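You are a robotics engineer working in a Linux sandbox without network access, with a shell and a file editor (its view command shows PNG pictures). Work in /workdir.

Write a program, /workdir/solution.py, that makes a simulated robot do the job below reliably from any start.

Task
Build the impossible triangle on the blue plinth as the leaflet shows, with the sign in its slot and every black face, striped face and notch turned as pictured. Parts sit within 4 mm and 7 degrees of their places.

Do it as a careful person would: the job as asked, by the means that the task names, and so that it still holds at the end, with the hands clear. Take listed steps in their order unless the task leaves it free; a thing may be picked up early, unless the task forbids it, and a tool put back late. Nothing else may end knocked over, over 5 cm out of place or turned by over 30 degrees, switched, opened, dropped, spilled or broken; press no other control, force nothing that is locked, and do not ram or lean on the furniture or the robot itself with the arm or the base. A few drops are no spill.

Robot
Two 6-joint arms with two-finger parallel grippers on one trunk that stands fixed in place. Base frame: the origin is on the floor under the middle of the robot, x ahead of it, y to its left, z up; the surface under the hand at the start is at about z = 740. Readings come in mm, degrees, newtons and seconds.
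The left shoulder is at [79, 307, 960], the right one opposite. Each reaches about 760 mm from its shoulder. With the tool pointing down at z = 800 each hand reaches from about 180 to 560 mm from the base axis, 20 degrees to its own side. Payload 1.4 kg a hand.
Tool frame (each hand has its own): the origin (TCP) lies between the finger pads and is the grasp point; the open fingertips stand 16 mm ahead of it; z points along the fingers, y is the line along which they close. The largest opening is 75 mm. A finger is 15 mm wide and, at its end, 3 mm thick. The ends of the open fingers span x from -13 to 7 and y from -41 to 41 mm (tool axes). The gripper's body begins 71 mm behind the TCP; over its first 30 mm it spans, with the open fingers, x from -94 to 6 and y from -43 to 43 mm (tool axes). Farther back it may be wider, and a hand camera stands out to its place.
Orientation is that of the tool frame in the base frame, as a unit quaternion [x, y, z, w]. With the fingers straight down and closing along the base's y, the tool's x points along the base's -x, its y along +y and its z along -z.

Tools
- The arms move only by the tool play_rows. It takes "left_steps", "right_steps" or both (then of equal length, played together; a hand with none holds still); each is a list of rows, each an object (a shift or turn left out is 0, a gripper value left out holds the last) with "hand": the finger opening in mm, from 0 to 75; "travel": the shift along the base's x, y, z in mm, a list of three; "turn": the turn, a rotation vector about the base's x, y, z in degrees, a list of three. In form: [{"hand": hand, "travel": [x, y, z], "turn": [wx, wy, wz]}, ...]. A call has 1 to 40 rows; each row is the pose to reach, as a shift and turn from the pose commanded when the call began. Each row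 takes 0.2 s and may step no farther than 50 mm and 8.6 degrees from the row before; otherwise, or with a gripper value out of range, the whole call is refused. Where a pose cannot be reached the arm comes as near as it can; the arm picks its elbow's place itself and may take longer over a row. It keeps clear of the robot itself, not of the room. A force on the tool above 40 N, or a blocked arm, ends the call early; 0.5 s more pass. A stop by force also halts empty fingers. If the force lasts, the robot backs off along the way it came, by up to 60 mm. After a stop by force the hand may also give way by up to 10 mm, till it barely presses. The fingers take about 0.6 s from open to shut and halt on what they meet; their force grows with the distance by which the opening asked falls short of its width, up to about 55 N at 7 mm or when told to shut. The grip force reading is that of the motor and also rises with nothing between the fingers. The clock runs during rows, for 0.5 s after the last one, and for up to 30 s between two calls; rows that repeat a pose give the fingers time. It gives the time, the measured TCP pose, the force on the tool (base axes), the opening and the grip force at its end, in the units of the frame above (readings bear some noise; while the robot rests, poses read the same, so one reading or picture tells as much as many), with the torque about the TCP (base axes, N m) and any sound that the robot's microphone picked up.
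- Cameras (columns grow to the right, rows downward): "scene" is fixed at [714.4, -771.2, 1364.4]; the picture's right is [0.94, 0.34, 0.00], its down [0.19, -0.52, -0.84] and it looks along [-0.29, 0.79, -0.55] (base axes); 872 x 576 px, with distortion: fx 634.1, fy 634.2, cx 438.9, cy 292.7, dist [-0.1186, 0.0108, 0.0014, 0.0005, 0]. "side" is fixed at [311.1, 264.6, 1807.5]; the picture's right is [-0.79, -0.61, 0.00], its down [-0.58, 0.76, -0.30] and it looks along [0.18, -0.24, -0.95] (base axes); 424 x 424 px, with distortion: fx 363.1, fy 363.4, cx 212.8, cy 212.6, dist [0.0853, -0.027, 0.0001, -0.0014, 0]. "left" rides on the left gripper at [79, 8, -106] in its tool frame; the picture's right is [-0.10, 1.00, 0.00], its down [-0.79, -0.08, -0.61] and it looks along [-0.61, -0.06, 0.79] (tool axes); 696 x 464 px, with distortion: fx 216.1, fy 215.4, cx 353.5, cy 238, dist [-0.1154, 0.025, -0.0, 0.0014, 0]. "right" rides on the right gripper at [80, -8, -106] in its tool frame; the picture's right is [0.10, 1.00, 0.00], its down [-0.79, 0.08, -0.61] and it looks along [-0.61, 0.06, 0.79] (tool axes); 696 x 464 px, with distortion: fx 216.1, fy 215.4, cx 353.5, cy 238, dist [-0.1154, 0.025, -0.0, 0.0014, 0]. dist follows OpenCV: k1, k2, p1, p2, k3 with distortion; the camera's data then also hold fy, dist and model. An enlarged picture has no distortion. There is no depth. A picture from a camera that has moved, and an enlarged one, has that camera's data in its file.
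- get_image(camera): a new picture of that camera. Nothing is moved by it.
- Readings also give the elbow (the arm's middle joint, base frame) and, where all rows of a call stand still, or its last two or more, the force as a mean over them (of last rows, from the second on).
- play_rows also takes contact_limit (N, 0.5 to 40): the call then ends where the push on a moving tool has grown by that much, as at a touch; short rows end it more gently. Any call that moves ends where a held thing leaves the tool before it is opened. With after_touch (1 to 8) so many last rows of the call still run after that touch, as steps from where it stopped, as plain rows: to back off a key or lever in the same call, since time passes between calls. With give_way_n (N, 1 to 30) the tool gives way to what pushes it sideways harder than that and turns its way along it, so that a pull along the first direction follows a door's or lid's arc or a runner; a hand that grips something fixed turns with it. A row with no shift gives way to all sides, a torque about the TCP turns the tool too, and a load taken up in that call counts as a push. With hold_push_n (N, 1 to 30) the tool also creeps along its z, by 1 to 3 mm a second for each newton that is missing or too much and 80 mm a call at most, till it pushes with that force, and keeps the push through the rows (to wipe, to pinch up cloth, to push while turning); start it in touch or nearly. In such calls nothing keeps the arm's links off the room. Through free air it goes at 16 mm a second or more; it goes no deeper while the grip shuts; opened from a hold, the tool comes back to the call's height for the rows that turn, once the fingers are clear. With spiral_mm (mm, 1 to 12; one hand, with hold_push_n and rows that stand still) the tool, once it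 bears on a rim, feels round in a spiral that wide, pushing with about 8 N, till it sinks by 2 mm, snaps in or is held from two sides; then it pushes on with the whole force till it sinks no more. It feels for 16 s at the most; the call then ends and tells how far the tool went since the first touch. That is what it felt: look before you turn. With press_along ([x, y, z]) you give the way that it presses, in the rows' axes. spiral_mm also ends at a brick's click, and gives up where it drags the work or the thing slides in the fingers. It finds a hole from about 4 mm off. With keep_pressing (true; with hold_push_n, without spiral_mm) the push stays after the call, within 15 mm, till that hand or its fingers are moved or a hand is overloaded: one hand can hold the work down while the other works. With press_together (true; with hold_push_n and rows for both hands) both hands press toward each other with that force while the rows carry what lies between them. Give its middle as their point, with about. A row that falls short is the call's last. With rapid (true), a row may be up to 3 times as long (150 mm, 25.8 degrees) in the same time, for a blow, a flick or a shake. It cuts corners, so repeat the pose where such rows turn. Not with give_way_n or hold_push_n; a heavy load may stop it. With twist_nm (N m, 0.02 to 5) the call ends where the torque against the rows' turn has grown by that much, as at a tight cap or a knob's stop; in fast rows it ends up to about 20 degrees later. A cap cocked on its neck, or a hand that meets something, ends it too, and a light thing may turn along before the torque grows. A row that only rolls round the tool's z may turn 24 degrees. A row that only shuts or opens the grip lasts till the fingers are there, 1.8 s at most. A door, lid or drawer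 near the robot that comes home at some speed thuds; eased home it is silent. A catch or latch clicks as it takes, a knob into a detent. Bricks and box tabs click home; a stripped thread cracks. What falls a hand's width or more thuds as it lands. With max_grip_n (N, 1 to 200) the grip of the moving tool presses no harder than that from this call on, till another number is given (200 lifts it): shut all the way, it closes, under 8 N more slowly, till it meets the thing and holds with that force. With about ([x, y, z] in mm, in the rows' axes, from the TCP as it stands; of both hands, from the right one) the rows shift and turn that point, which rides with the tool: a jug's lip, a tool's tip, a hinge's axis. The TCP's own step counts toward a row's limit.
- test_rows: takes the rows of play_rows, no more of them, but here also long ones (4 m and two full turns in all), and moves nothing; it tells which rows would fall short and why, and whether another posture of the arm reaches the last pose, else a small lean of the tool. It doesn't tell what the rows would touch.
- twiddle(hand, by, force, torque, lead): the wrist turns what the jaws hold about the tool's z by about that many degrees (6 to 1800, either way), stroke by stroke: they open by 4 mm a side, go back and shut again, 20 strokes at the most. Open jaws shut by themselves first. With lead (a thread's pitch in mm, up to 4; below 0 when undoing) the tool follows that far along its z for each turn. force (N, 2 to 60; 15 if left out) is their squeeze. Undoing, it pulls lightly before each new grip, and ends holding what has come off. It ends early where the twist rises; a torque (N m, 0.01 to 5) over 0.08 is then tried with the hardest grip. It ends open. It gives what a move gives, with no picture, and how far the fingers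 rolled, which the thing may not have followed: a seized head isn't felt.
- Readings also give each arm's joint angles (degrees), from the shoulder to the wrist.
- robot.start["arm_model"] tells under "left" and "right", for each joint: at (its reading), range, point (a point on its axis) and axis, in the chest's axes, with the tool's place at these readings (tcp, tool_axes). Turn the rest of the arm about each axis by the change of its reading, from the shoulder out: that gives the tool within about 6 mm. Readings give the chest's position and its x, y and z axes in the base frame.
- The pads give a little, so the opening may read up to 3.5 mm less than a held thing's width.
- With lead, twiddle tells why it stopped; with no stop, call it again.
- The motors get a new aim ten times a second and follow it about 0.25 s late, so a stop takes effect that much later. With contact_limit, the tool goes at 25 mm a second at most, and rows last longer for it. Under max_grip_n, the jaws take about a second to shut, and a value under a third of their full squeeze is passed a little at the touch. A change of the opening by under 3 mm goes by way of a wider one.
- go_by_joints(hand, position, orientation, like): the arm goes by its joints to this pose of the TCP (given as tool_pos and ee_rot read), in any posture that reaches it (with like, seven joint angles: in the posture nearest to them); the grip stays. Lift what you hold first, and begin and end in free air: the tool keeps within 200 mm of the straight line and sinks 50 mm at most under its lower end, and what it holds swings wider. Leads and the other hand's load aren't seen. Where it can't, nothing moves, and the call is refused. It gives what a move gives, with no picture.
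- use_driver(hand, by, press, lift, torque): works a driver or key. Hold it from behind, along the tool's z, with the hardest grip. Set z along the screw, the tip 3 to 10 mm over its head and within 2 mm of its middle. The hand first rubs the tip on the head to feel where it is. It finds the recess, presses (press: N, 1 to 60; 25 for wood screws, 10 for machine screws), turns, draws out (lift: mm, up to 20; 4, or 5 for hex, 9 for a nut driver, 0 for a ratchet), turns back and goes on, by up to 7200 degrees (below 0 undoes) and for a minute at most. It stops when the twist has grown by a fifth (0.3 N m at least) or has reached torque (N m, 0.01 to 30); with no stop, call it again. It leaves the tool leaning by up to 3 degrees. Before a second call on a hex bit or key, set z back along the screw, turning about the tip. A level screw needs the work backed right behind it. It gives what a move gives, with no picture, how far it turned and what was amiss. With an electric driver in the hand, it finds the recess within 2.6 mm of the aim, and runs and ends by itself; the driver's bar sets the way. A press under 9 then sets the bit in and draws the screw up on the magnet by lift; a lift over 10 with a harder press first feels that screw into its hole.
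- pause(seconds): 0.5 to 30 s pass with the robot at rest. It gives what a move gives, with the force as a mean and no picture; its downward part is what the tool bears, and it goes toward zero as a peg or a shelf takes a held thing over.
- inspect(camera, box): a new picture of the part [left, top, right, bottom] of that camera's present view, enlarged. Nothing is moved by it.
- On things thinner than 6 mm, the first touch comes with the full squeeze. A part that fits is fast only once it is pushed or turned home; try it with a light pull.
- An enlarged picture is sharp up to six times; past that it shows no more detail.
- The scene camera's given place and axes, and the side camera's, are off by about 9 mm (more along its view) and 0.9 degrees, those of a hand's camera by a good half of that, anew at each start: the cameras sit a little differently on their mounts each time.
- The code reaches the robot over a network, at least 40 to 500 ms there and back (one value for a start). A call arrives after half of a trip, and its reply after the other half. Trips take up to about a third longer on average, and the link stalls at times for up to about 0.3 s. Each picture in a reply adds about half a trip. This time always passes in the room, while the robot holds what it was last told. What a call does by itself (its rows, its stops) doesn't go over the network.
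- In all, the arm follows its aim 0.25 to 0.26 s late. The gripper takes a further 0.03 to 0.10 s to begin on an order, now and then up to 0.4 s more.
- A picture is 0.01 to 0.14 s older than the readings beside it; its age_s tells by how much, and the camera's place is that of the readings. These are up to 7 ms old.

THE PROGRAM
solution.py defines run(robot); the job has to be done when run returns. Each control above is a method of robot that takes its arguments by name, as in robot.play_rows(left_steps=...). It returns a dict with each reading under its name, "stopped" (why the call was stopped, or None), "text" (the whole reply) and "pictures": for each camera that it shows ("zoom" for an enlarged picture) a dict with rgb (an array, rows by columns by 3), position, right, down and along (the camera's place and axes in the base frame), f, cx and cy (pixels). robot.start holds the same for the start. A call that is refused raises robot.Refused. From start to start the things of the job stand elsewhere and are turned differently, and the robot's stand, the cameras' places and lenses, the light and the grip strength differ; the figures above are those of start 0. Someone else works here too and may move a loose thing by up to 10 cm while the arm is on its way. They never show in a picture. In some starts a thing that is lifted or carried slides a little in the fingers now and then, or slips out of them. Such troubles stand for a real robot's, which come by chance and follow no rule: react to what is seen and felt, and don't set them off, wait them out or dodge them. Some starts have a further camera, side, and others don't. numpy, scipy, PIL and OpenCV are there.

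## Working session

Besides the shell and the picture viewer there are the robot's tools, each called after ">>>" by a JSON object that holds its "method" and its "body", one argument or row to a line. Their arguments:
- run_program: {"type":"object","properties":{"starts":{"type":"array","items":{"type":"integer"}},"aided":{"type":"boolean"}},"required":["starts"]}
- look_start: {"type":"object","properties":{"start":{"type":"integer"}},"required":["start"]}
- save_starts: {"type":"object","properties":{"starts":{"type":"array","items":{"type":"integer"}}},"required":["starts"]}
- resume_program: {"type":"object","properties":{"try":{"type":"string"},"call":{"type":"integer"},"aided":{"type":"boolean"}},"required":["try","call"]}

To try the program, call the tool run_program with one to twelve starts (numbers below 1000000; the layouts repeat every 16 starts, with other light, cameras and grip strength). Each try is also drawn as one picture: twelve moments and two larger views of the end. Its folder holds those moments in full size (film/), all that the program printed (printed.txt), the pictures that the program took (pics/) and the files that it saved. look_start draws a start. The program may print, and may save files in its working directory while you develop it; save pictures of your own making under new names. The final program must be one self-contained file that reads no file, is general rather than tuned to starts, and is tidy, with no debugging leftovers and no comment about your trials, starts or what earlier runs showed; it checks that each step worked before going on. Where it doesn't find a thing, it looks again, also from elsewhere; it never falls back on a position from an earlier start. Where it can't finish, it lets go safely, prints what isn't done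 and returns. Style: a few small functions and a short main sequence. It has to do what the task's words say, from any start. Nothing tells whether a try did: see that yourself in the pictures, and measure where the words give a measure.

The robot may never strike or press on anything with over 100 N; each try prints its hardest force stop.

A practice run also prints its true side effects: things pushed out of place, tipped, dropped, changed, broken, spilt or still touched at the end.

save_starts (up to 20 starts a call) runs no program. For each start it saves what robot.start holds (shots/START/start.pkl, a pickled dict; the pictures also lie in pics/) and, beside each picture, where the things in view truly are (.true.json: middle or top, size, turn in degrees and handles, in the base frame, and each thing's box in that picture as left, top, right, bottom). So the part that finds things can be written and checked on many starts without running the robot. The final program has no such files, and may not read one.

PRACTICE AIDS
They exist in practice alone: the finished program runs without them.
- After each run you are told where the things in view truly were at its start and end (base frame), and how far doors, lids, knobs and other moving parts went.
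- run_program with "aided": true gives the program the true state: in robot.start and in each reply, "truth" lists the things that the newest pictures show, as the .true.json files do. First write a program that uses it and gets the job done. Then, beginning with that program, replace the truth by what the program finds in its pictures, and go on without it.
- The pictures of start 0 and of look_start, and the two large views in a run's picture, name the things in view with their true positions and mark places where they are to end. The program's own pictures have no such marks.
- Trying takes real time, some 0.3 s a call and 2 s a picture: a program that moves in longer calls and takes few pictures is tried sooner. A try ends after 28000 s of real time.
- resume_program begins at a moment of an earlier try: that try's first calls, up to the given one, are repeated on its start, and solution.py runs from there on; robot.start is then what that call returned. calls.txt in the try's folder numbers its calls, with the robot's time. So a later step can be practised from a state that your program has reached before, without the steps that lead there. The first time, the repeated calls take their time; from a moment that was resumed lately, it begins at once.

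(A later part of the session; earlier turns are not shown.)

```bash
cd /workdir && cat src/10_geometry* src/20_shapes* src/30_vision*
```

```text
"""Builds the impossible triangle on the blue plinth. Lengths are in mm, angles in degrees."""
import collections
import functools
import itertools

import cv2
import numpy as np
from numpy.linalg import inv, norm
from scipy.optimize import linear_sum_assignment
from scipy.spatial import ConvexHull
from scipy.spatial.transform import Rotation

X, Y, Z = np.eye(3)


class Trouble(Exception):
    """A step did not work."""


# ---------------------------------------------------------------- poses and solids

def pose(position=(0, 0, 0), turn=(0, 0, 0)):
    """The 4 x 4 pose, or a stack of them, with this position and rotation vector."""
    position, turn = np.broadcast_arrays(np.asarray(position, float), np.asarray(turn, float))
    result = np.tile(np.eye(4), position.shape[:-1] + (1, 1))
    result[..., :3, :3] = Rotation.from_rotvec(np.radians(turn)).as_matrix()
    result[..., :3, 3] = position
    return result


def moved(frame, points):
    return points @ np.swapaxes(frame[..., :3, :3], -1, -2) + frame[..., None, :3, 3]


def gap(start, goal):
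    """The shift and turn, in the outer axes, that lead from one pose to another."""
    turn = Rotation.from_matrix(goal[..., :3, :3] @ np.swapaxes(start[..., :3, :3], -1, -2))
    return np.concatenate([goal[..., :3, 3] - start[..., :3, 3], turn.as_rotvec(degrees=True)], -1)


def nudged(frame, step):
    result = pose(turn=step[..., 3:]) @ frame
    result[..., :3, 3] = frame[..., :3, 3] + step[..., :3]
    return result


def raised(frame, height):
    return pose(height * Z) @ frame


def leaning(heading, lean, position=(0, 0, 0)):
    """The tool pointing down, then leaned towards a heading; the fingers close across the heading."""
    heading, lean = np.broadcast_arrays(heading, lean)
    return pose(position, heading[..., None] * Z) @ pose(turn=(180 - lean)[..., None] * Y)


def yaws(step):
    return pose(turn=np.outer(np.arange(0, 360, step), Z))


def within(step, shift, turn):
    return norm(step[:3]) < shift and norm(step[3:]) < turn


class Solid:
    """A convex body: its bounding planes, its edges with their faces' normals, and points along these."""

    def __init__(self, corners):
        hull = ConvexHull(corners)
        self.planes = np.unique(hull.equations.round(5), axis=0)
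        self.corners = hull.points[hull.vertices]
        touching = np.abs(self.corners @ self.planes[:, :3].T + self.planes[:, 3]) < 0.01
        self.edges = [(*self.corners[[i, j]], self.planes[touching[i] & touching[j], :3])
                      for i, j in itertools.combinations(range(len(self.corners)), 2) if sum(touching[i] & touching[j]) > 1]
        self.points = np.vstack([np.linspace(a, b, int(norm(b - a) / 8) + 2) for a, b, _ in self.edges])

    def heights(self, points):
        return points @ self.planes[:, :3].T + self.planes[:, 3]

    def hides(self, eye, points, margin):
        near, far = self.heights(eye) - margin, self.heights(points) - margin
        crossing = near / np.where(near == far, 1e-9, near - far)
        enter = np.where(near > 0, crossing, 0).max(-1)
        leave = np.where(far > 0, crossing, 1).min(-1)
        return (enter < leave) & ~((near > 0) & (far > 0)).any(-1)


def box_corners(centre, size):
    return np.array(list(itertools.product((-.5, .5), repeat=3))) * size + centre


def clearance(frames, body, obstacles):
    """How near a body of solids comes to other solids, at each pose of a stack."""
    theirs = moved(inv(frames), np.vstack([moved(at, solid.points) for solid, at in obstacles]))
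    mine = moved(frames, np.vstack([moved(at, solid.corners) for solid, at in body]))
    return np.min([solid.heights(moved(inv(at), points)).max(-1).min(-1)
                   for solids, points in ((body, theirs), (obstacles, mine)) for solid, at in solids], 0)
# ---------------------------------------------------------------- what the kit and the hand look like
# A mark is a point on an edge that shows in pictures. Its rows are: the point, the way along the
# edge, the way across it, a normal that has to face the eye, a normal that has to face away (or
# zero), and the mix of red, green and blue that rises across it. The way across is as long as the
# free room to the next such edge.

POINT, ALONG, ACROSS, FRONT, BACK, TINT = range(6)
LIGHTER = np.array([.3, .4, .3])
LESS_BLUE = np.array([.9, 0, -.6])
LESS_BROWN = np.array([-.7, 0, 1.])
LESS_YELLOW = np.array([-.5, -.4, .9])

BOARD_HEIGHT = 24
BOARD_SIDE = 22
HOLE_DEPTH = 14
PLAY = .8
CUBE = np.array([32., 32, 32])
PEG = np.array([12., 12, 26])
SIGN = np.array([50., 6, 36])
PRINT_BORDER = .8


def edge(start, end, across, front, tint, back=(0, 0, 0), spacing=4., room=50.):
    start, end = np.asarray(start, float), np.asarray(end, float)
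    length = norm(end - start)
    count = max(1, round(length / spacing))
    return np.array([[start + (end - start) * (i + 1) / (count + 1), (end - start) / length,
                      across / norm(across) * room, front, back, tint] for i in range(count)])


def outline(centre, size, normal, tint, rim=0, spacing=4.):
    """Marks round a rectangle; rim is 1 for its edges against the background, -1 for the others."""
    u, v = (axis * size / 2 for axis in (X, Y, Z) if axis @ normal == 0)
    return np.vstack([edge(centre + a - b, centre + a + b, a, normal, tint, rim * a / norm(a), spacing)
                      for a, b in ((u, v), (-u, v), (v, u), (-v, u))])


def silhouette(centre, size, tint, spacing=4.):
    return np.vstack([outline(centre + n * size / 2, size, n, tint, 1, spacing) for n in (X, Y, Z, -X, -Y, -Z)])


def cube_marks():
    stripes = [edge((x + side * .85, 16 * face, -18), (x + side * .85, 16 * face, 18), side * X, face * Y,
                    LIGHTER, spacing=12, room=3.7)
               for x in 3.72 * np.arange(-3.5, 4) for side in (-1, 1) for face in (-1, 1)]
    peg = silhouette(-29 * Z, PEG, LESS_BLUE, 3)
    return np.vstack(stripes + [silhouette(0 * Z, CUBE, LIGHTER), peg[peg[:, POINT, 2] < -17], TOP_FACE])


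def notched_marks():
    marks = cube_marks()
    uncut = marks[:, POINT, 2] < marks[:, POINT, 0] + 11
    rim = np.array([(4, 15, 16), (4, -4, 16), (-8, -4, 16), (4, -16, 16)])
    return np.vstack([marks[uncut]] + [edge(a, b, np.cross(b - a, Z), Z, -Z, spacing=2) for a, b in zip(rim, rim[1:])])


def sign_marks():
    """Its outline, and the groove and the top edge on its ends, which tell its pose when it is seen end on."""
    contour = [edge(a, b, front + back, front, LESS_YELLOW, back, np.sqrt(norm(b - a)) / 2.2)
               for a, b, normals in Solid(CHAMFERED_PLATE).edges for front, back in (normals, normals[::-1])]
    return np.vstack(contour + [edge((25 * end, -3, z), (25 * end, 3, z), way * Z, end * X, LIGHTER, spacing=1, room=9)
                                for end in (-1, 1) for z, way in ((-4, -1), (17.6, 1))])


class Kind:
    """A kind of loose part. The hand aims at `grip` from `depth` away, and its plug ends `foot` under its origin."""

    def __init__(self, name, solids, marks, turns=(0, 180), grip=4, depth=0, body=CUBE, plug=PEG, foot=42):
        self.name, self.marks, self.grip, self.depth = name, marks, grip, depth
        self.body, self.plug, self.foot = body, plug, foot
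        self.solids = [Solid(corners) for corners in solids]
        self.corners = np.vstack(solids)
        self.symmetries, self.yaws = pose(turn=np.outer(turns, Z)), range(0, 360 // len(turns), 90)

    def hold(self, heading, lean):
        return leaning(heading, lean, self.grip * Z) @ pose(-self.depth * Z)

    def lying(self, frame, height=0):
        """That pose, let down till the part's lowest point is at this height."""
        return raised(frame, height - moved(frame, self.corners)[:, 2].min())

    def width(self, heading):
        return self.body[0 if heading % 180 else 1]

    def seated(self, x, y, z=0, yaw=0):
        """Its pose in the hole whose mouth is at x, y, z."""
        return pose((x, y, z + self.foot - HOLE_DEPTH), yaw * Z)


TOP_FACE = outline(16 * Z, CUBE - 2 * PRINT_BORDER, Z, -LIGHTER)
BLOCK, STEM = box_corners(0, CUBE), box_corners(-29 * Z, PEG)
CUT_BLOCK = [c for c in BLOCK if c[2] < c[0] + 12] + [(x, y, x + 12) for x in (-16, 4) for y in (-16, 16)]
CHAMFERED_PLATE = [*box_corners(.6 * Z, SIGN - 1.2 * Z), *box_corners(0, SIGN - (2.4, 2.4, 0))]
SOME_CUBE = Kind("cube", [BLOCK, STEM], TOP_FACE)
PLAIN = Kind("plain cube", [BLOCK, STEM], cube_marks())
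SOCKET = Kind("socket cube", [BLOCK, STEM], np.vstack([cube_marks(), outline(16 * Z, PEG + PLAY, Z, Z, spacing=2.5)]))
NOTCHED = Kind("notched cube", [CUT_BLOCK + [(-8, -4, 16), (-16, 4, 8)], STEM], notched_marks(),
               turns=(0,), grip=0)
TITLE = Kind("sign", [CHAMFERED_PLATE], sign_marks(), grip=8, depth=12, body=SIGN, plug=SIGN, foot=18)

FACES = pose(turn=[90 * X, -90 * X, 90 * Y, -90 * Y, 180 * X, 0 * X])

Step = collections.namedtuple("Step", "kind seat")
STEPS = [Step(kind, kind.seated(*place)) for kind, *place in (
    (TITLE, 48, 66), (SOCKET, 66, -66), (PLAIN, -66, -66), (PLAIN, -66, 66), (PLAIN, -66, 22), (PLAIN, -66, -22),
    (PLAIN, -22, -66), (PLAIN, 22, -66), (SOCKET, 66, -66, 44), (NOTCHED, 66, -66, 88))]


class Pattern:
    """A kind of board; its origin is the middle of its top."""

    def __init__(self, name, size, tint, play, holes, slots=()):
        self.name, self.tint, self.holes = name, tint, holes
        self.size = np.array([*size, BOARD_SIDE])
        middle = -BOARD_SIDE / 2 * Z
        self.solids = [Solid(box_corners(middle, self.size))]
        mouths = [outline(np.array([x, y, 0]), plug + play, Z, LIGHTER, spacing=3.5)
                  for plug, places in ((PEG, holes), (SIGN, slots)) for x, y in places]
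        self.marks = np.vstack(mouths + [silhouette(middle, self.size, tint, 6),
                                         outline(0 * Z, self.size, Z, -LIGHTER, -1, 9)])


PLINTH = Pattern("plinth", (184, 184), LESS_BLUE, PLAY,
                 [(-66, y) for y in (-66, -22, 22, 66)] + [(x, -66) for x in (-22, 22, 66)], [(48, 66)])
HOLDER = Pattern("holder", (124, 190), LESS_BROWN, 2, [(x, y) for y in (-68, 2) for x in (-35, 35)])
TABLE_TOP = Pattern("fallen part", (400, 400), LIGHTER, 0, [])
HOLDER_SEATS = [[(PLAIN, 35, 69), (TITLE, 0, 69)]] + [[(kind, x, y) for kind in (PLAIN, SOCKET, NOTCHED)]
                                                      for x, y in HOLDER.holes]

# A finger, level by level from its tip: z, least x, and y of its inside and outside from the pad.
FINGER = np.array([(16, -5, 0, 3), (-13, -29, .5, 7.5), (-34, -50, 1, 16), (-54, -96, 2, 26), (-68, -96, 2, 26)])
FINGER_BACK = 7.5
FINGERS = {side: [Solid([(x, side * y, z) for z, least, *ys in FINGER[i:i + 2] for x in (least, FINGER_BACK) for y in ys])
                  for i in range(len(FINGER) - 1)] for side in (-1, 1)}
FINGER_OUTLINE = np.array([(-36.6, .9, -23.6), (-5.9, -.4, 12.8), (5.4, .2, 15.6),
                           (6.9, 2.3, 14.3), (7.5, 6.8, -13.6), (8.5, 16.5, -39)])
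PALM = [Solid(box_corners((-45, 0, -79), (102, 88, 26))), Solid(box_corners((-54, 0, -135), (76, 58, 90)))]
CAMERA_BODY = Solid(moved(pose((86, 0, -116), -37.5 * Y), box_corners(0, (24, 40, 20))))


def hand_solids(opening, frame=np.eye(4)):
    """The hand's solids, without its camera, each with its pose."""
    fingers = [(solid, frame @ pose(side * opening / 2 * Y)) for side in FINGERS for solid in FINGERS[side]]
    return fingers + [(solid, frame) for solid in PALM]


def finger_marks(opening):
    lines = {side: (FINGER_OUTLINE + opening / 2 * Y) * (1, side, 1) for side in (-1, 1)}
    return np.vstack([edge(a, b, across, X - Z, LIGHTER, spacing=2) for side, line in lines.items()
                      for a, b, across in zip(line, line[1:], (-side * Y, -side * Y, Z, side * Y, side * Y))])
# ---------------------------------------------------------------- fitting shapes to pictures

Fit = collections.namedtuple("Fit", "pose found shown")
Fit.share = property(lambda fit: fit.found / max(fit.shown, 1))
Fit.score = property(lambda fit: 2 * fit.found - fit.shown)
best_of = functools.partial(max, key=lambda fit: fit.score)
RANDOM = np.random.default_rng(0)


def camera_pose(picture):
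    axes = np.array([picture["right"], picture["down"], picture["along"]])
    return pose(picture["position"], Rotation.from_matrix(axes.T).as_rotvec(degrees=True))


class View:
    """A picture, with the pose that its camera is taken to have."""

    def __init__(self, picture, camera):
        self.rgb = cv2.GaussianBlur(np.asarray(picture["rgb"], np.float32), (0, 0), .6)
        self.size = np.array(self.rgb.shape[1::-1])
        self.focal = np.array([picture["f"], picture.get("fy", picture["f"])])
        self.centre = np.array([picture["cx"], picture["cy"]])
        self.dist = np.array(picture.get("dist", np.zeros(5)), float)
        self.move_to(camera)

    def move_to(self, camera):
        self.eye, self.axes = camera[:3, 3], camera[:3, :3].T

    def pixels(self, points):
        local = (points - self.eye) @ self.axes.T
        flat = np.clip(local[..., :2] / np.maximum(local[..., 2:], 1), -9, 9)
        square = (flat ** 2).sum(-1, keepdims=True)
        return flat * (1 + self.dist[0] * square + self.dist[1] * square ** 2) * self.focal + self.centre

    def contains(self, pixels):
        return ((pixels > 3) & (pixels < self.size - 4)).all(-1)

    def colours(self, pixels):
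        table = pixels.reshape(len(pixels), -1, 2).astype(np.float32)
        found = cv2.remap(self.rgb, table, None, cv2.INTER_CUBIC, borderMode=cv2.BORDER_REPLICATE)
        return found.reshape(pixels.shape[:-1] + (3,))


class Camera:
    """A fixed camera."""

    def __init__(self, robot, name):
        self.robot, self.name, self.lens = robot, name, robot.start["pictures"][name]

    def call(self, control, **arguments):
        try:
            return getattr(self.robot, control)(**arguments)
        except self.robot.Refused as refusal:
            raise Trouble(refusal) from refusal

    def place(self, picture=None):
        return camera_pose(picture or self.lens)

    def view(self, box=None):
        if box is None:
            picture = self.call("get_image", camera=self.name)["pictures"][self.name]
        else:
            height, width = np.shape(self.lens["rgb"])[:2]
            box = np.clip(box, [0, 0, 30, 30], [width - 30, height - 30, width, height]).round().astype(int).tolist()
            picture = self.call("inspect", camera=self.name, box=box)["pictures"]["zoom"]
        return View(picture, self.place(picture))

    def close_up(self, frame, size):
        """An enlarged view of a box of this size round a pose."""
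        pixels = View(self.lens, self.place()).pixels(moved(frame, box_corners(0, size)))
        return self.view([*pixels.min(0), *pixels.max(0)])


def placed(marks, frame):
    result = marks.copy()
    result[:, :TINT] = marks[:, :TINT] @ frame[:3, :3].T
    result[:, POINT] += frame[:3, 3]
    return result


def hidden(eye, points, solids, margin):
    result = np.zeros(len(points), bool)
    for solid, frame in solids:
        local = moved(inv(frame), np.vstack([eye, points]))
        result |= solid.hides(local[0], local[1:], margin)
    return result


def in_sight(view, marks, own, frame, others):
    """The marks that the camera sees of a thing at this pose, past its own and other solids."""
    eye = moved(inv(frame), view.eye[None])[0]
    rays = eye - marks[:, POINT]
    rays /= norm(rays, axis=1, keepdims=True)
    front, back = (rays * marks[:, FRONT]).sum(1), (rays * marks[:, BACK]).sum(1)
    marks = marks[(front > np.where(back, .01, .1)) & (back < .01)]
    points = moved(frame, marks[:, POINT])
    return marks[view.contains(view.pixels(points)) & ~hidden(eye, marks[:, POINT], own, -.2)
                 & ~hidden(view.eye, points, others, .7)]


def edge_axes(view, marks):
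    """Each placed mark's pixel, its ways along and across the edge there, and its room in pixels."""
    pixels = view.pixels(marks[:, POINT])
    along = view.pixels(marks[:, POINT] + marks[:, ALONG]) - pixels
    along /= norm(along, axis=1, keepdims=True) + 1e-9
    across = along[:, ::-1] * (1, -1)
    room = ((view.pixels(marks[:, POINT] + marks[:, ACROSS] / 100) - pixels) * across).sum(1) * 100
    return pixels, along, across * np.sign(room)[:, None], np.abs(room)


def edge_offsets(view, marks, radius):
    """How far across each placed mark its edge lies in the picture, how clear it is, and which way."""
    pixels, along, across, room = edge_axes(view, marks)
    steps = np.arange(-radius - 1.5, radius + 1.6, .5)
    lines = pixels[:, None] + steps[:, None] * across[:, None]
    colours = np.mean([view.colours(lines + k * along[:, None]) for k in (-1.5, 0, 1.5)], 0)
    level = (colours * marks[:, None, TINT]).sum(-1)
    rise = level[:, 4:] - level[:, :-4]
    before, peak, after = rise[:, :-2], rise[:, 1:-1], rise[:, 2:]
    clarity = np.clip(peak / (colours[:, 3:-3].mean(-1) + 25) * 8 - .4, 0, 1) * (peak >= before) * (peak > after)
    clarity *= (peak > .3 * peak.max(1, keepdims=True)) * (room > 2 * radius)[:, None]
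    best = np.arange(len(marks)), (clarity * (1.5 - np.abs(steps[3:-3]) / radius)).argmax(1)
    fine = (after - before)[best] / np.maximum((2 * peak - before - after)[best], 1e-6) / 4
    return steps[3:-3][best[1]] + np.clip(fine, -.25, .25), clarity[best], across


def rough_fit(view, marks, frames, pivot, spread, reach):
    """Breeds poses from the given ones, till the colours differ most across the marks."""
    marks = marks[norm(marks[:, ACROSS], axis=1) > 10]
    marks = marks[RANDOM.permutation(len(marks))[:130]]
    for scale in .68 ** np.arange(7):
        frames = frames[RANDOM.integers(len(frames), size=max(len(frames), 260))]
        steps = RANDOM.normal(size=(len(frames), 6)) * spread * scale
        frames = pose(pivot + steps[:, :3], steps[:, 3:]) @ pose(-pivot) @ frames
        way = marks[:, ACROSS] / 50 * reach * scale * RANDOM.uniform(.5, 1.5, (len(marks), 1))
        inner, outer = (view.colours(view.pixels(moved(frames, marks[:, POINT] + k * way))) for k in (-1, 1))
        rise = ((outer - inner) * marks[:, TINT]).sum(-1) / ((outer + inner).mean(-1) + 50)
        frames = frames[np.argsort(-np.clip(rise * 6, -.3, 1).sum(1))[:16]]
    return frames[0]


def fine_fit(view, marks, own, frame, others, spread, radii=(10, 6, 3, 2, 2)):
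    """Lays the marks on their edges; spread tells how far from the given pose the thing may be."""
    expected = frame
    for index, radius in enumerate(radii):
        if index in (0, len(radii) - 2):
            shown = in_sight(view, marks, own, frame, others)
        if len(shown) < 8:
            return Fit(expected, 0, len(shown))
        offsets, clarity, across = edge_offsets(view, placed(shown, frame), radius)
        trials = view.pixels(moved(nudged(frame, np.eye(7, 6, -1) * .01), shown[:, POINT]))
        rates = ((trials[1:] - trials[0]) * across).sum(-1).T * 100
        left = offsets
        for scale in radius * np.array([.7, .5, .3, .2]):
            weight = clarity / (1 + (left / scale) ** 2) ** 2 / (radius / 2) ** 2
            step = np.linalg.solve(rates.T * weight @ rates + np.diag(spread ** -2.),
                                   rates.T @ (weight * offsets) + gap(frame, expected) / spread ** 2)
            left = offsets - rates @ step
        frame = nudged(frame, step)
    usable = edge_axes(view, placed(shown, frame))[3] > 2 * radii[-1]
    return Fit(frame, int(((clarity > .2) & (np.abs(left) < 1.2)).sum()), int(usable.sum()))


def best_fit(view, marks, own, frame, others, spread, pivot=None, reach=8, rounds=4):
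    """Fits a shape near a pose, and searches round that pose while the fit is poor."""
    best = fine_fit(view, marks, own, frame, others, 2 * spread)
    shown = in_sight(view, marks, own, frame, others)
    for scale, enough in ((1, .8), (1.6, .7), (2.2, .65), (2.8, .6))[:rounds]:
        if best.share < enough and len(shown) > 15:
            guess = rough_fit(view, shown, frame[None], frame[:3, 3] if pivot is None else pivot, spread * scale, reach)
            best = best_of([best, fine_fit(view, marks, own, guess, others, 2 * spread)])
    return best
```

```bash
cd /workdir && cat src/35_things* src/38_search* src/40_kin*
```

```text
# ---------------------------------------------------------------- the things on the table

TABLE = 740
BOARD_TOP = TABLE + BOARD_HEIGHT
PLANAR = [0, 1, 5]


def levelled(frame, over_board, height=BOARD_TOP):
    """The pose of a board that lies flat on the table, from that of something with a known pose over it."""
    turn = frame @ inv(over_board)
    level = pose(turn=np.degrees(np.arctan2(turn[1, 0] - turn[0, 1], turn[0, 0] + turn[1, 1])) * Z)
    return pose((*(frame - level @ over_board)[:2, 3], height)) @ level


class Part:
    """A loose part, with its pose on the board or in the hand that has it."""

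    def __init__(self, kind, owner, local):
        self.kind, self.owner, self.local = kind, owner, local
        self.origin, self.grasp = (owner, local), None
        owner.parts.append(self)

    @property
    def pose(self):
        return self.owner.pose @ self.local

    def solids(self, frame=None):
        return [(solid, self.pose if frame is None else frame) for solid in self.kind.solids]

    def pass_to(self, owner, local):
        self.owner.parts.remove(self)
        self.owner, self.local = owner, local
        owner.parts.append(self)

    def fit(self, view, others, spread, turn=0):
        pivot = (self.owner.pose @ (self.local[:, 3] * [1, 1, 0, 1]))[:3]
        return best_fit(view, self.kind.marks, self.solids(np.eye(4)), self.pose @ pose(turn=turn * Z), others,
                        np.repeat(spread, 3), pivot, reach=4)


class Board:
    """The plinth or a holder, with the parts that stand in it."""
    FEWEST_MARKS = 40

    def __init__(self, pattern):
        self.pattern, self.pose, self.home, self.parts = pattern, None, None, []

    def solids(self, frame=None, without=None):
        frame = self.pose if frame is None else frame
        return [(self.pattern.solids[0], frame)] + [solid for part in self.parts if part is not without
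                                                    for solid in part.solids(frame @ part.local)]

    def parts_at(self, seat):
        return [part for part in self.parts if norm(gap(part.local, seat)[:3]) < 20]

    def marks(self, without=None):
        firm = [part for part in self.parts if part is not without and part.local[2, 3] < part.kind.foot]
        return np.vstack([self.pattern.marks] + [placed(part.kind.marks[::2], part.local) for part in firm])


class Ground(Board):
    """The table round a part that lies loose, among the boards. Only the part shows where it is."""
    FEWEST_MARKS = 20

    def __init__(self, spot, boards):
        super().__init__(TABLE_TOP)
        self.pose, self.boards = pose((*spot[:2], TABLE)), boards

    def solids(self, frame=None, without=None):
        shift = np.eye(4) if frame is None else frame @ inv(self.pose)
        return super().solids(frame, without) + [(solid, shift @ at) for solid, at in solids_of(self.boards)]

    def marks(self, without=None):
        return placed(self.parts[0].kind.marks, self.parts[0].local)


def solids_of(things):
    return [solid for thing in things for solid in thing.solids()]
# ---------------------------------------------------------------- searching

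def looks_like(thing, colours):
    """Which of these colours, given as shares of the table's, may be those of a kind of board or part."""
    red, green, blue = np.moveaxis(colours, -1, 0)
    if isinstance(thing, Pattern):
        return (blue - red) / (red + green + blue + .5) * np.sign(thing.tint[0]) > .08
    return blue < .55 * green - .05 if thing is TITLE else (colours.max(-1) < .4) & (blue > .6 * red)


def coloured_spots(view, thing, size, known=()):
    """The places on the table that have a thing's colour, past the known solids; the likeliest first."""
    grid = np.stack(np.meshgrid(np.arange(150, 780, 4), np.arange(-600, 600, 4), BOARD_TOP), -1)[:, :, 0]
    pixels = view.pixels(grid)
    colours, seen = view.colours(pixels), view.contains(pixels)
    if not seen.any():
        return []
    alike = seen & looks_like(thing, colours / (np.percentile(colours[seen], 65, axis=0) + 1))
    alike[alike] = ~hidden(view.eye, grid[alike], known, 3)
    share = cv2.GaussianBlur(np.float32(alike), (0, 0), size / 11, borderType=cv2.BORDER_CONSTANT)
    peaks = (share == cv2.dilate(share, np.ones((size // 4 + 1, size // 4 + 1)))) & (share > .1)
    return grid[peaks][np.argsort(-share[peaks])][:4]


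def fit_any_turn(view, marks, own, spot, others, faces=FACES[-1:], spread=(20, 20, 0, 0, 0, 12)):
    """Fits a shape that lies near a spot on one of these faces, however it is turned."""
    fits = [Fit(pose(spot), 0, len(marks))]
    for frame in np.vstack(pose(spot) @ yaws(30)[:, None] @ faces):
        shown = in_sight(view, marks, own, frame, others)
        if len(shown) > 30:
            frame = rough_fit(view, shown, frame[None], spot, np.array(spread), .8 * spread[0])
            fits.append(fine_fit(view, marks, own, frame, others, np.repeat([20., 4], 3), (14, 10, 6, 3, 2, 2)))
    twins = np.vstack(best_of(fits).pose @ yaws(90)[:, None] @ faces)
    return best_of(best_fit(view, marks, own, twin, others, np.repeat([4., 1.5], 3)) for twin in twins)


def at_rest(kind, frame, eye):
    """The pose in which a part that was seen there lies flat on the table or on a board, unless it leans."""
    up = frame[:3, :3] @ np.trunc(frame[2, :3] / np.cos(np.radians(10)))
    flat = nudged(frame, np.append(0 * Z, np.degrees(np.cross(up, Z))))
    ray = frame[:3, 3] - eye
    for height in (TABLE, BOARD_TOP):
        rise = gap(flat, kind.lying(flat, height))[2]
        if up.any() and abs(rise) < 10:
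            return pose(ray * rise / ray[2]) @ flat
    return frame


def identify(view, board, choices, others):
    """The kind and pose of the part that stands on a board, out of some kinds with their places; or None."""
    guesses = [(kind, kind.seated(x, y, 0, yaw)) for kind, x, y in choices for yaw in kind.yaws]
    frame, foot = board.pose, moved(board.pose, np.array([[*choices[0][1:], 0]]))[0]
    for fit in (functools.partial(best_fit, pivot=foot, reach=4, rounds=1), functools.partial(fine_fit, radii=(3, 2, 2))):
        fits = [fit(view, kind.marks, [(solid, np.eye(4)) for solid in kind.solids], frame @ local, others,
                    np.repeat([.7, 3], 3)) for kind, local in guesses]
        best = int(np.argmax([fit.score for fit in fits]))
        frame = fits[best].pose @ inv(guesses[best][1])
    return guesses[best] if fits[best].score > 12 else None
# ---------------------------------------------------------------- the arms

class Chain:
    """An arm's six joints."""
    USED = [0, 1, 3, 4, 5, 6]
    MARGIN = 3
    EASY = np.array([0., 45, 65, 40, 90, 0])

    def __init__(self, start, side):
        model = start["arm_model"][side]
        axes, origin = np.array(start["chest axes"]), np.array(start["chest position"])
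        self.at, self.range, points, directions = (np.array(model[key], float)[self.USED]
                                                   for key in ("at", "range", "point", "axis"))
        self.range += (self.MARGIN, -self.MARGIN)
        self.points, self.axes = points @ axes + origin, directions @ axes
        self.tool = pose(model["tcp"] @ axes + origin,
                         Rotation.from_matrix((model["tool_axes"] @ axes).T).as_rotvec(degrees=True))
        upper, fore = np.diff(self.points[1:4], axis=0)
        self.length = norm(upper) + norm(fore)
        self.straight = self.at[2] - np.degrees(np.arccos(upper @ fore / norm(upper) / norm(fore)))

    def forward(self, angles):
        """The tool's poses, and how they change with each joint, for a stack of joint angles."""
        frame, lines = np.tile(np.eye(4), (len(angles), 1, 1)), []
        for point, axis, change in zip(self.points, self.axes, (angles - self.at).T):
            lines.append((frame[:, :3, :3] @ point + frame[:, :3, 3], frame[:, :3, :3] @ axis))
            frame = frame @ pose(point, np.outer(change, axis)) @ pose(-point)
        tool = frame @ self.tool
        return tool, np.stack([np.hstack([np.radians(np.cross(axis, tool[:, :3, 3] - point)), axis])
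                               for point, axis in lines], -1)

    def solve(self, goals):
        """Joint angles that come nearest to a stack of tool poses, and by how much they miss."""
        angles, weight = np.tile(self.EASY, (len(goals), 1)), np.array([1, 1, 1, 3., 3, 3])
        for _ in range(18):
            tool, rates = self.forward(angles)
            miss, rates = gap(tool, goals) * weight, rates * weight[:, None]
            for _ in range(3):
                back = rates.transpose(0, 2, 1)
                step = np.linalg.solve(back @ rates + .02 * np.eye(6), back @ miss[..., None])[..., 0]
                rates = rates * (self.bent(angles + np.sign(step)) != angles)[:, None]
            angles = self.bent(angles + step / np.maximum(1, np.abs(step).max(1, keepdims=True) / 30))
        return angles, norm(miss, axis=1)

    def bent(self, angles):
        """The nearest joint angles that are in range and don't stretch the elbow out."""
        return np.clip(angles, np.where(np.arange(6) == 2, self.straight + 14, self.range[:, 0]), self.range[:, 1])

    def spare(self, goals):
        """How much reach (mm) and joint travel (degrees) is left at each pose; below 0 if none."""
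        angles, miss = self.solve(goals)
        stretch = self.length * (1 - np.cos(np.radians(angles[:, 2] - self.straight) / 2))
        travel = np.minimum(angles - self.range[:, 0], self.range[:, 1] - angles).min(1)
        return np.where(miss < 1, np.minimum(stretch, travel), -miss)
```

```bash
cd /workdir && cat src/50_arm* src/60_plan*
```

```text
TRAVEL_HEIGHT = TABLE + 200
AHEAD = np.array([-1.02, -1.05, 1.02, .3])
MOST_BIAS = np.array([25, 25, 9])
STIFFNESS = np.array([80, 80, 80, 10, 10, 10]) * 1000 * np.radians(1) ** 2
SHAKE = np.array([.7, 1.2, .8, 1.1, 1.1, 1.1])


class Arm(Camera):
    """An arm with its hand and camera. Its pose is the reading, put right by what the camera saw."""

    def __init__(self, robot, name):
        super().__init__(robot, name)
        self.chain, self.parts, self.bias, self.lag = Chain(robot.start, name), [], np.zeros(6), np.zeros(6)
        self.shoulder = self.chain.points[0]
        self.take(robot.start)
        self.aim, self.opening, self.travelled, self.parked = self.read, 75, True, False
        self.given_mount = self.mount = inv(self.read) @ camera_pose(self.lens)

    @property
    def pose(self):
        return nudged(self.read, self.bias)

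    def take(self, reply):
        turn = Rotation.from_quat(reply[self.name + "_ee_rot"]).as_rotvec(degrees=True)
        self.read = pose(reply[self.name + "_tool_pos"], turn)
        self.width = reply[self.name + "_gripper_width"]

    def solids(self):
        return hand_solids(self.width, self.pose) + solids_of(self.parts)

    def spare(self, tools):
        return self.chain.spare(nudged(np.array(tools), -self.bias))

    def play(self, aims):
        """Commands these poses, one a row."""
        for first in range(0, len(aims), 40):
            some = np.array(aims[first:first + 40])
            rows = [{"travel": step[:3].tolist(), "turn": step[3:].tolist(), "hand": float(self.opening)}
                    for step in gap(self.aim, some)]
            reply = self.call("play_rows", **{self.name + "_steps": rows})
            self.take(reply)
            stopped = reply["stopped"] or any("out of reach" in key for key in reply) and "out of reach"
            self.aim = self.read if stopped else some[-1]
            if stopped:
                raise Trouble(f"the {self.name} arm was stopped: {stopped}")

    def grip(self, opening):
        self.opening = opening
        self.play([self.aim] * 3)

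    def path(self, goals, pace, rows=1, forces=0):
        """The commands that lead straight through these poses, with these forces (N) at the held part's foot."""
        angles = self.chain.solve(nudged(np.array(goals), self.lag - self.bias))[0]
        tools, rates = self.chain.forward(angles)
        foot = sum((moved(part.local, -part.kind.foot * Z[None])[0] for part in self.parts), np.zeros(3))
        forces = np.broadcast_to(forces, (len(goals), 3))
        loads = np.hstack([forces, np.radians(np.cross(tools[:, :3, :3] @ foot, forces))])
        aims = [self.aim]
        for aim in self.chain.forward(self.chain.bent(angles + (loads[:, None] @ rates)[:, 0] / STIFFNESS))[0]:
            way = gap(aims[-1], aim)
            count = max(rows, int(max(norm(way[:3]), 5.5 * norm(way[3:])) / pace) + 1)
            aims += list(nudged(aims[-1], np.linspace(way / count, way, count)))
        return aims[1:]

    def glide(self, goals, pace=20):
        aims = self.path(goals, pace)
        self.play(aims + aims[-1:])

    def push(self, goals, forces=0, rows=4, fade=2, shake=.6):
        """Aims at these poses while shaking the joints a little, so that their friction lets go."""
        aims = self.path(goals, 10, rows, forces)
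        angles = self.chain.solve(np.array(aims + aims[-1:] * fade))[0]
        wiggles = SHAKE * list(itertools.product((-1, 1), repeat=6))
        wiggle = wiggles[norm(wiggles @ self.chain.forward(angles)[1][-1].T * [1, 1, 1, 2, 2, 2], axis=1).argmin()]
        left = np.arange(len(angles))[::-1]
        angles += np.outer(np.clip((left - 1) / fade, 0, 1) * (-1) ** left * shake, wiggle)
        self.play(self.chain.forward(angles)[0])

    def ease(self, goal):
        """Goes through free air to within a millimetre or two, and notes how far it trails its command."""
        self.push([goal], rows=2, fade=7, shake=1.)
        lag = gap(self.read, self.aim)
        if min(norm(lag[:3]), norm((lag - self.lag)[:3])) > 14:
            raise Trouble(f"something is in the way of the {self.name} hand")
        self.lag += .7 * (lag - self.lag)

    def travel(self, goal):
        """Goes up, across by the joints, and gently down to a pose."""
        ends = np.array([self.pose, goal])
        ends[:, 2, 3] = np.maximum(ends[:, 2, 3], TRAVEL_HEIGHT)
        start, end = self.chain.solve(nudged(ends, -self.bias))[0]
        shares = (1 - np.cos(np.linspace(0, np.pi, int(np.abs(end - start).max() / 8) + 4))) / 2
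        across = nudged(self.chain.forward(start + np.outer(shares, end - start))[0], self.bias)
        self.travelled, self.parked = True, False
        aims = self.path([*across, *nudged(ends[1], np.linspace(0, gap(ends[1], goal), 6)[1:])], 40)
        self.play(aims + aims[-1:] * 3)
        self.lag += .5 * (gap(self.read, self.aim) - self.lag)

    def park(self):
        """Goes to its own side, from where its camera overlooks the table."""
        if not self.parked:
            x, y, _ = self.shoulder
            self.travel(leaning(0, 20, (x + 230, 1.3 * y, TRAVEL_HEIGHT + 60)))
            self.parked = True

    def place(self, picture=None):
        if picture:
            self.read = camera_pose(picture) @ inv(self.given_mount)
        return self.pose @ self.mount

    def view_ahead(self):
        return self.view(AHEAD * self.lens["f"] + 2 * [self.lens["cx"], self.lens["cy"]])

    def calibrate(self):
        """Finds from the fingers in its picture where the camera truly sits on the hand."""
        view = self.view_ahead()
        fit = best_fit(view, finger_marks(self.width), [], self.pose, [], np.repeat([6, .4], 3), view.eye, 5)
        if fit.share < .5:
            raise Trouble(f"the {self.name} camera does not show the fingers")
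        self.mount = inv(fit.pose) @ self.place()

    def look(self, board, gripped=None):
        """Finds a board in a new picture. It lies level, which tells the hand's true height and lean."""
        view = self.view_ahead()
        fit = best_fit(view, board.marks(gripped), board.solids(np.eye(4)), board.pose, self.solids(),
                       np.repeat([6, 2.5], 3), view.eye, 12)
        if fit.share < .55 or fit.found < board.FEWEST_MARKS:
            raise Trouble(f"the {board.pattern.name} is not where it was")
        over_board = inv(fit.pose) @ self.pose
        bias = gap(self.read, board.pose @ over_board)
        bias[PLANAR] = np.clip(bias[PLANAR], -MOST_BIAS, MOST_BIAS) if self.travelled else self.bias[PLANAR]
        board.pose = levelled(nudged(self.read, bias), over_board, board.pose[2, 3])
        self.bias, self.travelled = gap(self.read, board.pose @ over_board), False
        view.move_to(self.place())
        return view
# ---------------------------------------------------------------- choosing a grasp

Grasp = collections.namedtuple("Grasp", "choice arm part hold width")
HEADINGS, LEANS = (grid.ravel() for grid in np.mgrid[0:360:90, -180:180:5])
SPARE_OPENING = 18
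HEADROOM = 8
AWKWARD, UNUSABLE = -20, -1000


def ease_of(arm, tools, opening, obstacles):
    """Rates tool poses by the reach and the room that they leave."""
    spare = arm.spare([*tools, *raised(tools, 55)]).reshape(2, -1).min(0)
    room = np.zeros(len(tools))
    if (spare > 4).any():
        room[spare > 4] = clearance(tools[spare > 4], hand_solids(opening) + [(CAMERA_BODY, np.eye(4))], obstacles)
    return np.where(room > 1.5, -110 / np.clip(spare - 7, 2.5, 55) - 20 / np.clip(room, 1.5, 12), UNUSABLE)


def ratings(arms, kind, frames, obstacles):
    """Rates the holds on a part at each of these poses, by arm and hold."""
    tools = np.array(frames)[:, None] @ kind.hold(HEADINGS, LEANS)
    leans = np.degrees(np.arctan2(-tools[..., 2, 0], -tools[..., 2, 2]))
    upright = (np.abs(leans - 8) < 50) & (np.abs(tools[..., 2, 1]) < .5)
    result = np.full((len(frames), len(arms), len(LEANS)), float(UNUSABLE))
    for (index, arm), heading in itertools.product(enumerate(arms), (0, 90)):
        some = upright & (HEADINGS % 180 == heading)
        if some.any():
            result[:, index][some] = ease_of(arm, tools[some], kind.width(heading) + SPARE_OPENING, obstacles)
    return result - (np.abs(leans - 12) / 16 + 10 * (np.abs(leans - 25) > 27))[:, None]


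def picking_ratings(arms, part):
    if part.owner not in arms:
        frame = raised(part.pose, HEADROOM * isinstance(part.owner, Ground))
        return ratings(arms, part.kind, [frame], part.owner.solids(without=part))[0]
    result = np.full((len(arms), len(LEANS)), UNUSABLE)
    result[part.grasp.choice] = 0
    return result


def placing_ratings(bench, step):
    """Rates the holds on a step's part in its seat, among the parts of the steps before."""
    plinth, (kind, seat) = bench.plinth, STEPS[step]
    built = [(solid, plinth.pose @ at) for other, at in STEPS[:step] for solid in other.solids]
    return ratings(bench.arms, kind, plinth.pose @ seat @ kind.symmetries, plinth.solids()[:1] + built).max(0)


def best_grasp(arms, part, merits):
    if merits.max() <= UNUSABLE:
        raise Trouble(f"no hand can bring the {part.kind.name} to its place")
    arm, hold = choice = np.unravel_index(merits.argmax(), merits.shape)
    return Grasp(choice, arms[arm], part, part.kind.hold(HEADINGS[hold], LEANS[hold]), part.kind.width(HEADINGS[hold]))


def free_holes(bench, part):
    """The seats for a part in the holders, each with the ratings of the holds on it there."""
    kind = part.kind
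    for holder, (fitting, x, y), yaw in itertools.product(bench.holders, sum(HOLDER_SEATS[1:], []), kind.yaws):
        seat = kind.seated(x, y, 0, yaw)
        if fitting is kind and set(holder.parts_at(seat)) <= {part}:
            frames = holder.pose @ seat @ kind.symmetries
            yield ratings(bench.arms, kind, frames, holder.solids(without=part)).max(0), holder, seat


def resting_places(bench, kind):
    """The ways to lay a part on the free table, each with the ratings of the holds on it there."""
    seats = [kind.lying(yaw @ face) for yaw in yaws(30) for face in FACES[:2 if kind is TITLE else 5]]
    for ground in bench.clearings():
        for there, seat in zip(ratings(bench.arms, kind, raised(ground.pose @ seats, HEADROOM), ground.solids()), seats):
            yield there, ground, seat


def plan_move(bench, parts, todo):
    """The grasp on one of these parts that suits the next step and leaves good ones for the later steps;
    and where that part goes: to the plinth, or to a stop on the way where it is taken anew."""
    kind, seat = STEPS[todo[0]]
    placing = [placing_ratings(bench, step) for step in todo if STEPS[step].kind is kind][:len(parts)]
    picking = np.array([picking_ratings(bench.arms, part) for part in parts], float)
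    picking -= bench.troubles * RANDOM.uniform(0, 3, (len(parts), len(bench.arms), 4))[..., HEADINGS // 90]
    merits = (np.array(placing)[:, None] + picking).max((2, 3))
    best = linear_sum_assignment(merits.clip(1.5 * AWKWARD), maximize=True)[1][0]
    routes, stops = [(placing[0], bench.plinth, seat)], []
    if merits[0, best] < AWKWARD:
        stops = [*free_holes(bench, parts[best]), *(resting_places(bench, kind) if parts[best] is bench.stray else [])]
    for _ in range(4):
        onward = np.max([route[0] for route in routes], 0)
        routes[1:] = [(there + (there + onward).max(), *stop) for there, *stop in stops]
    onward, board, seat = max(routes, key=lambda route: (picking[best] + route[0]).max())
    return best_grasp(bench.arms, parts[best], picking[best] + onward), board, seat
```

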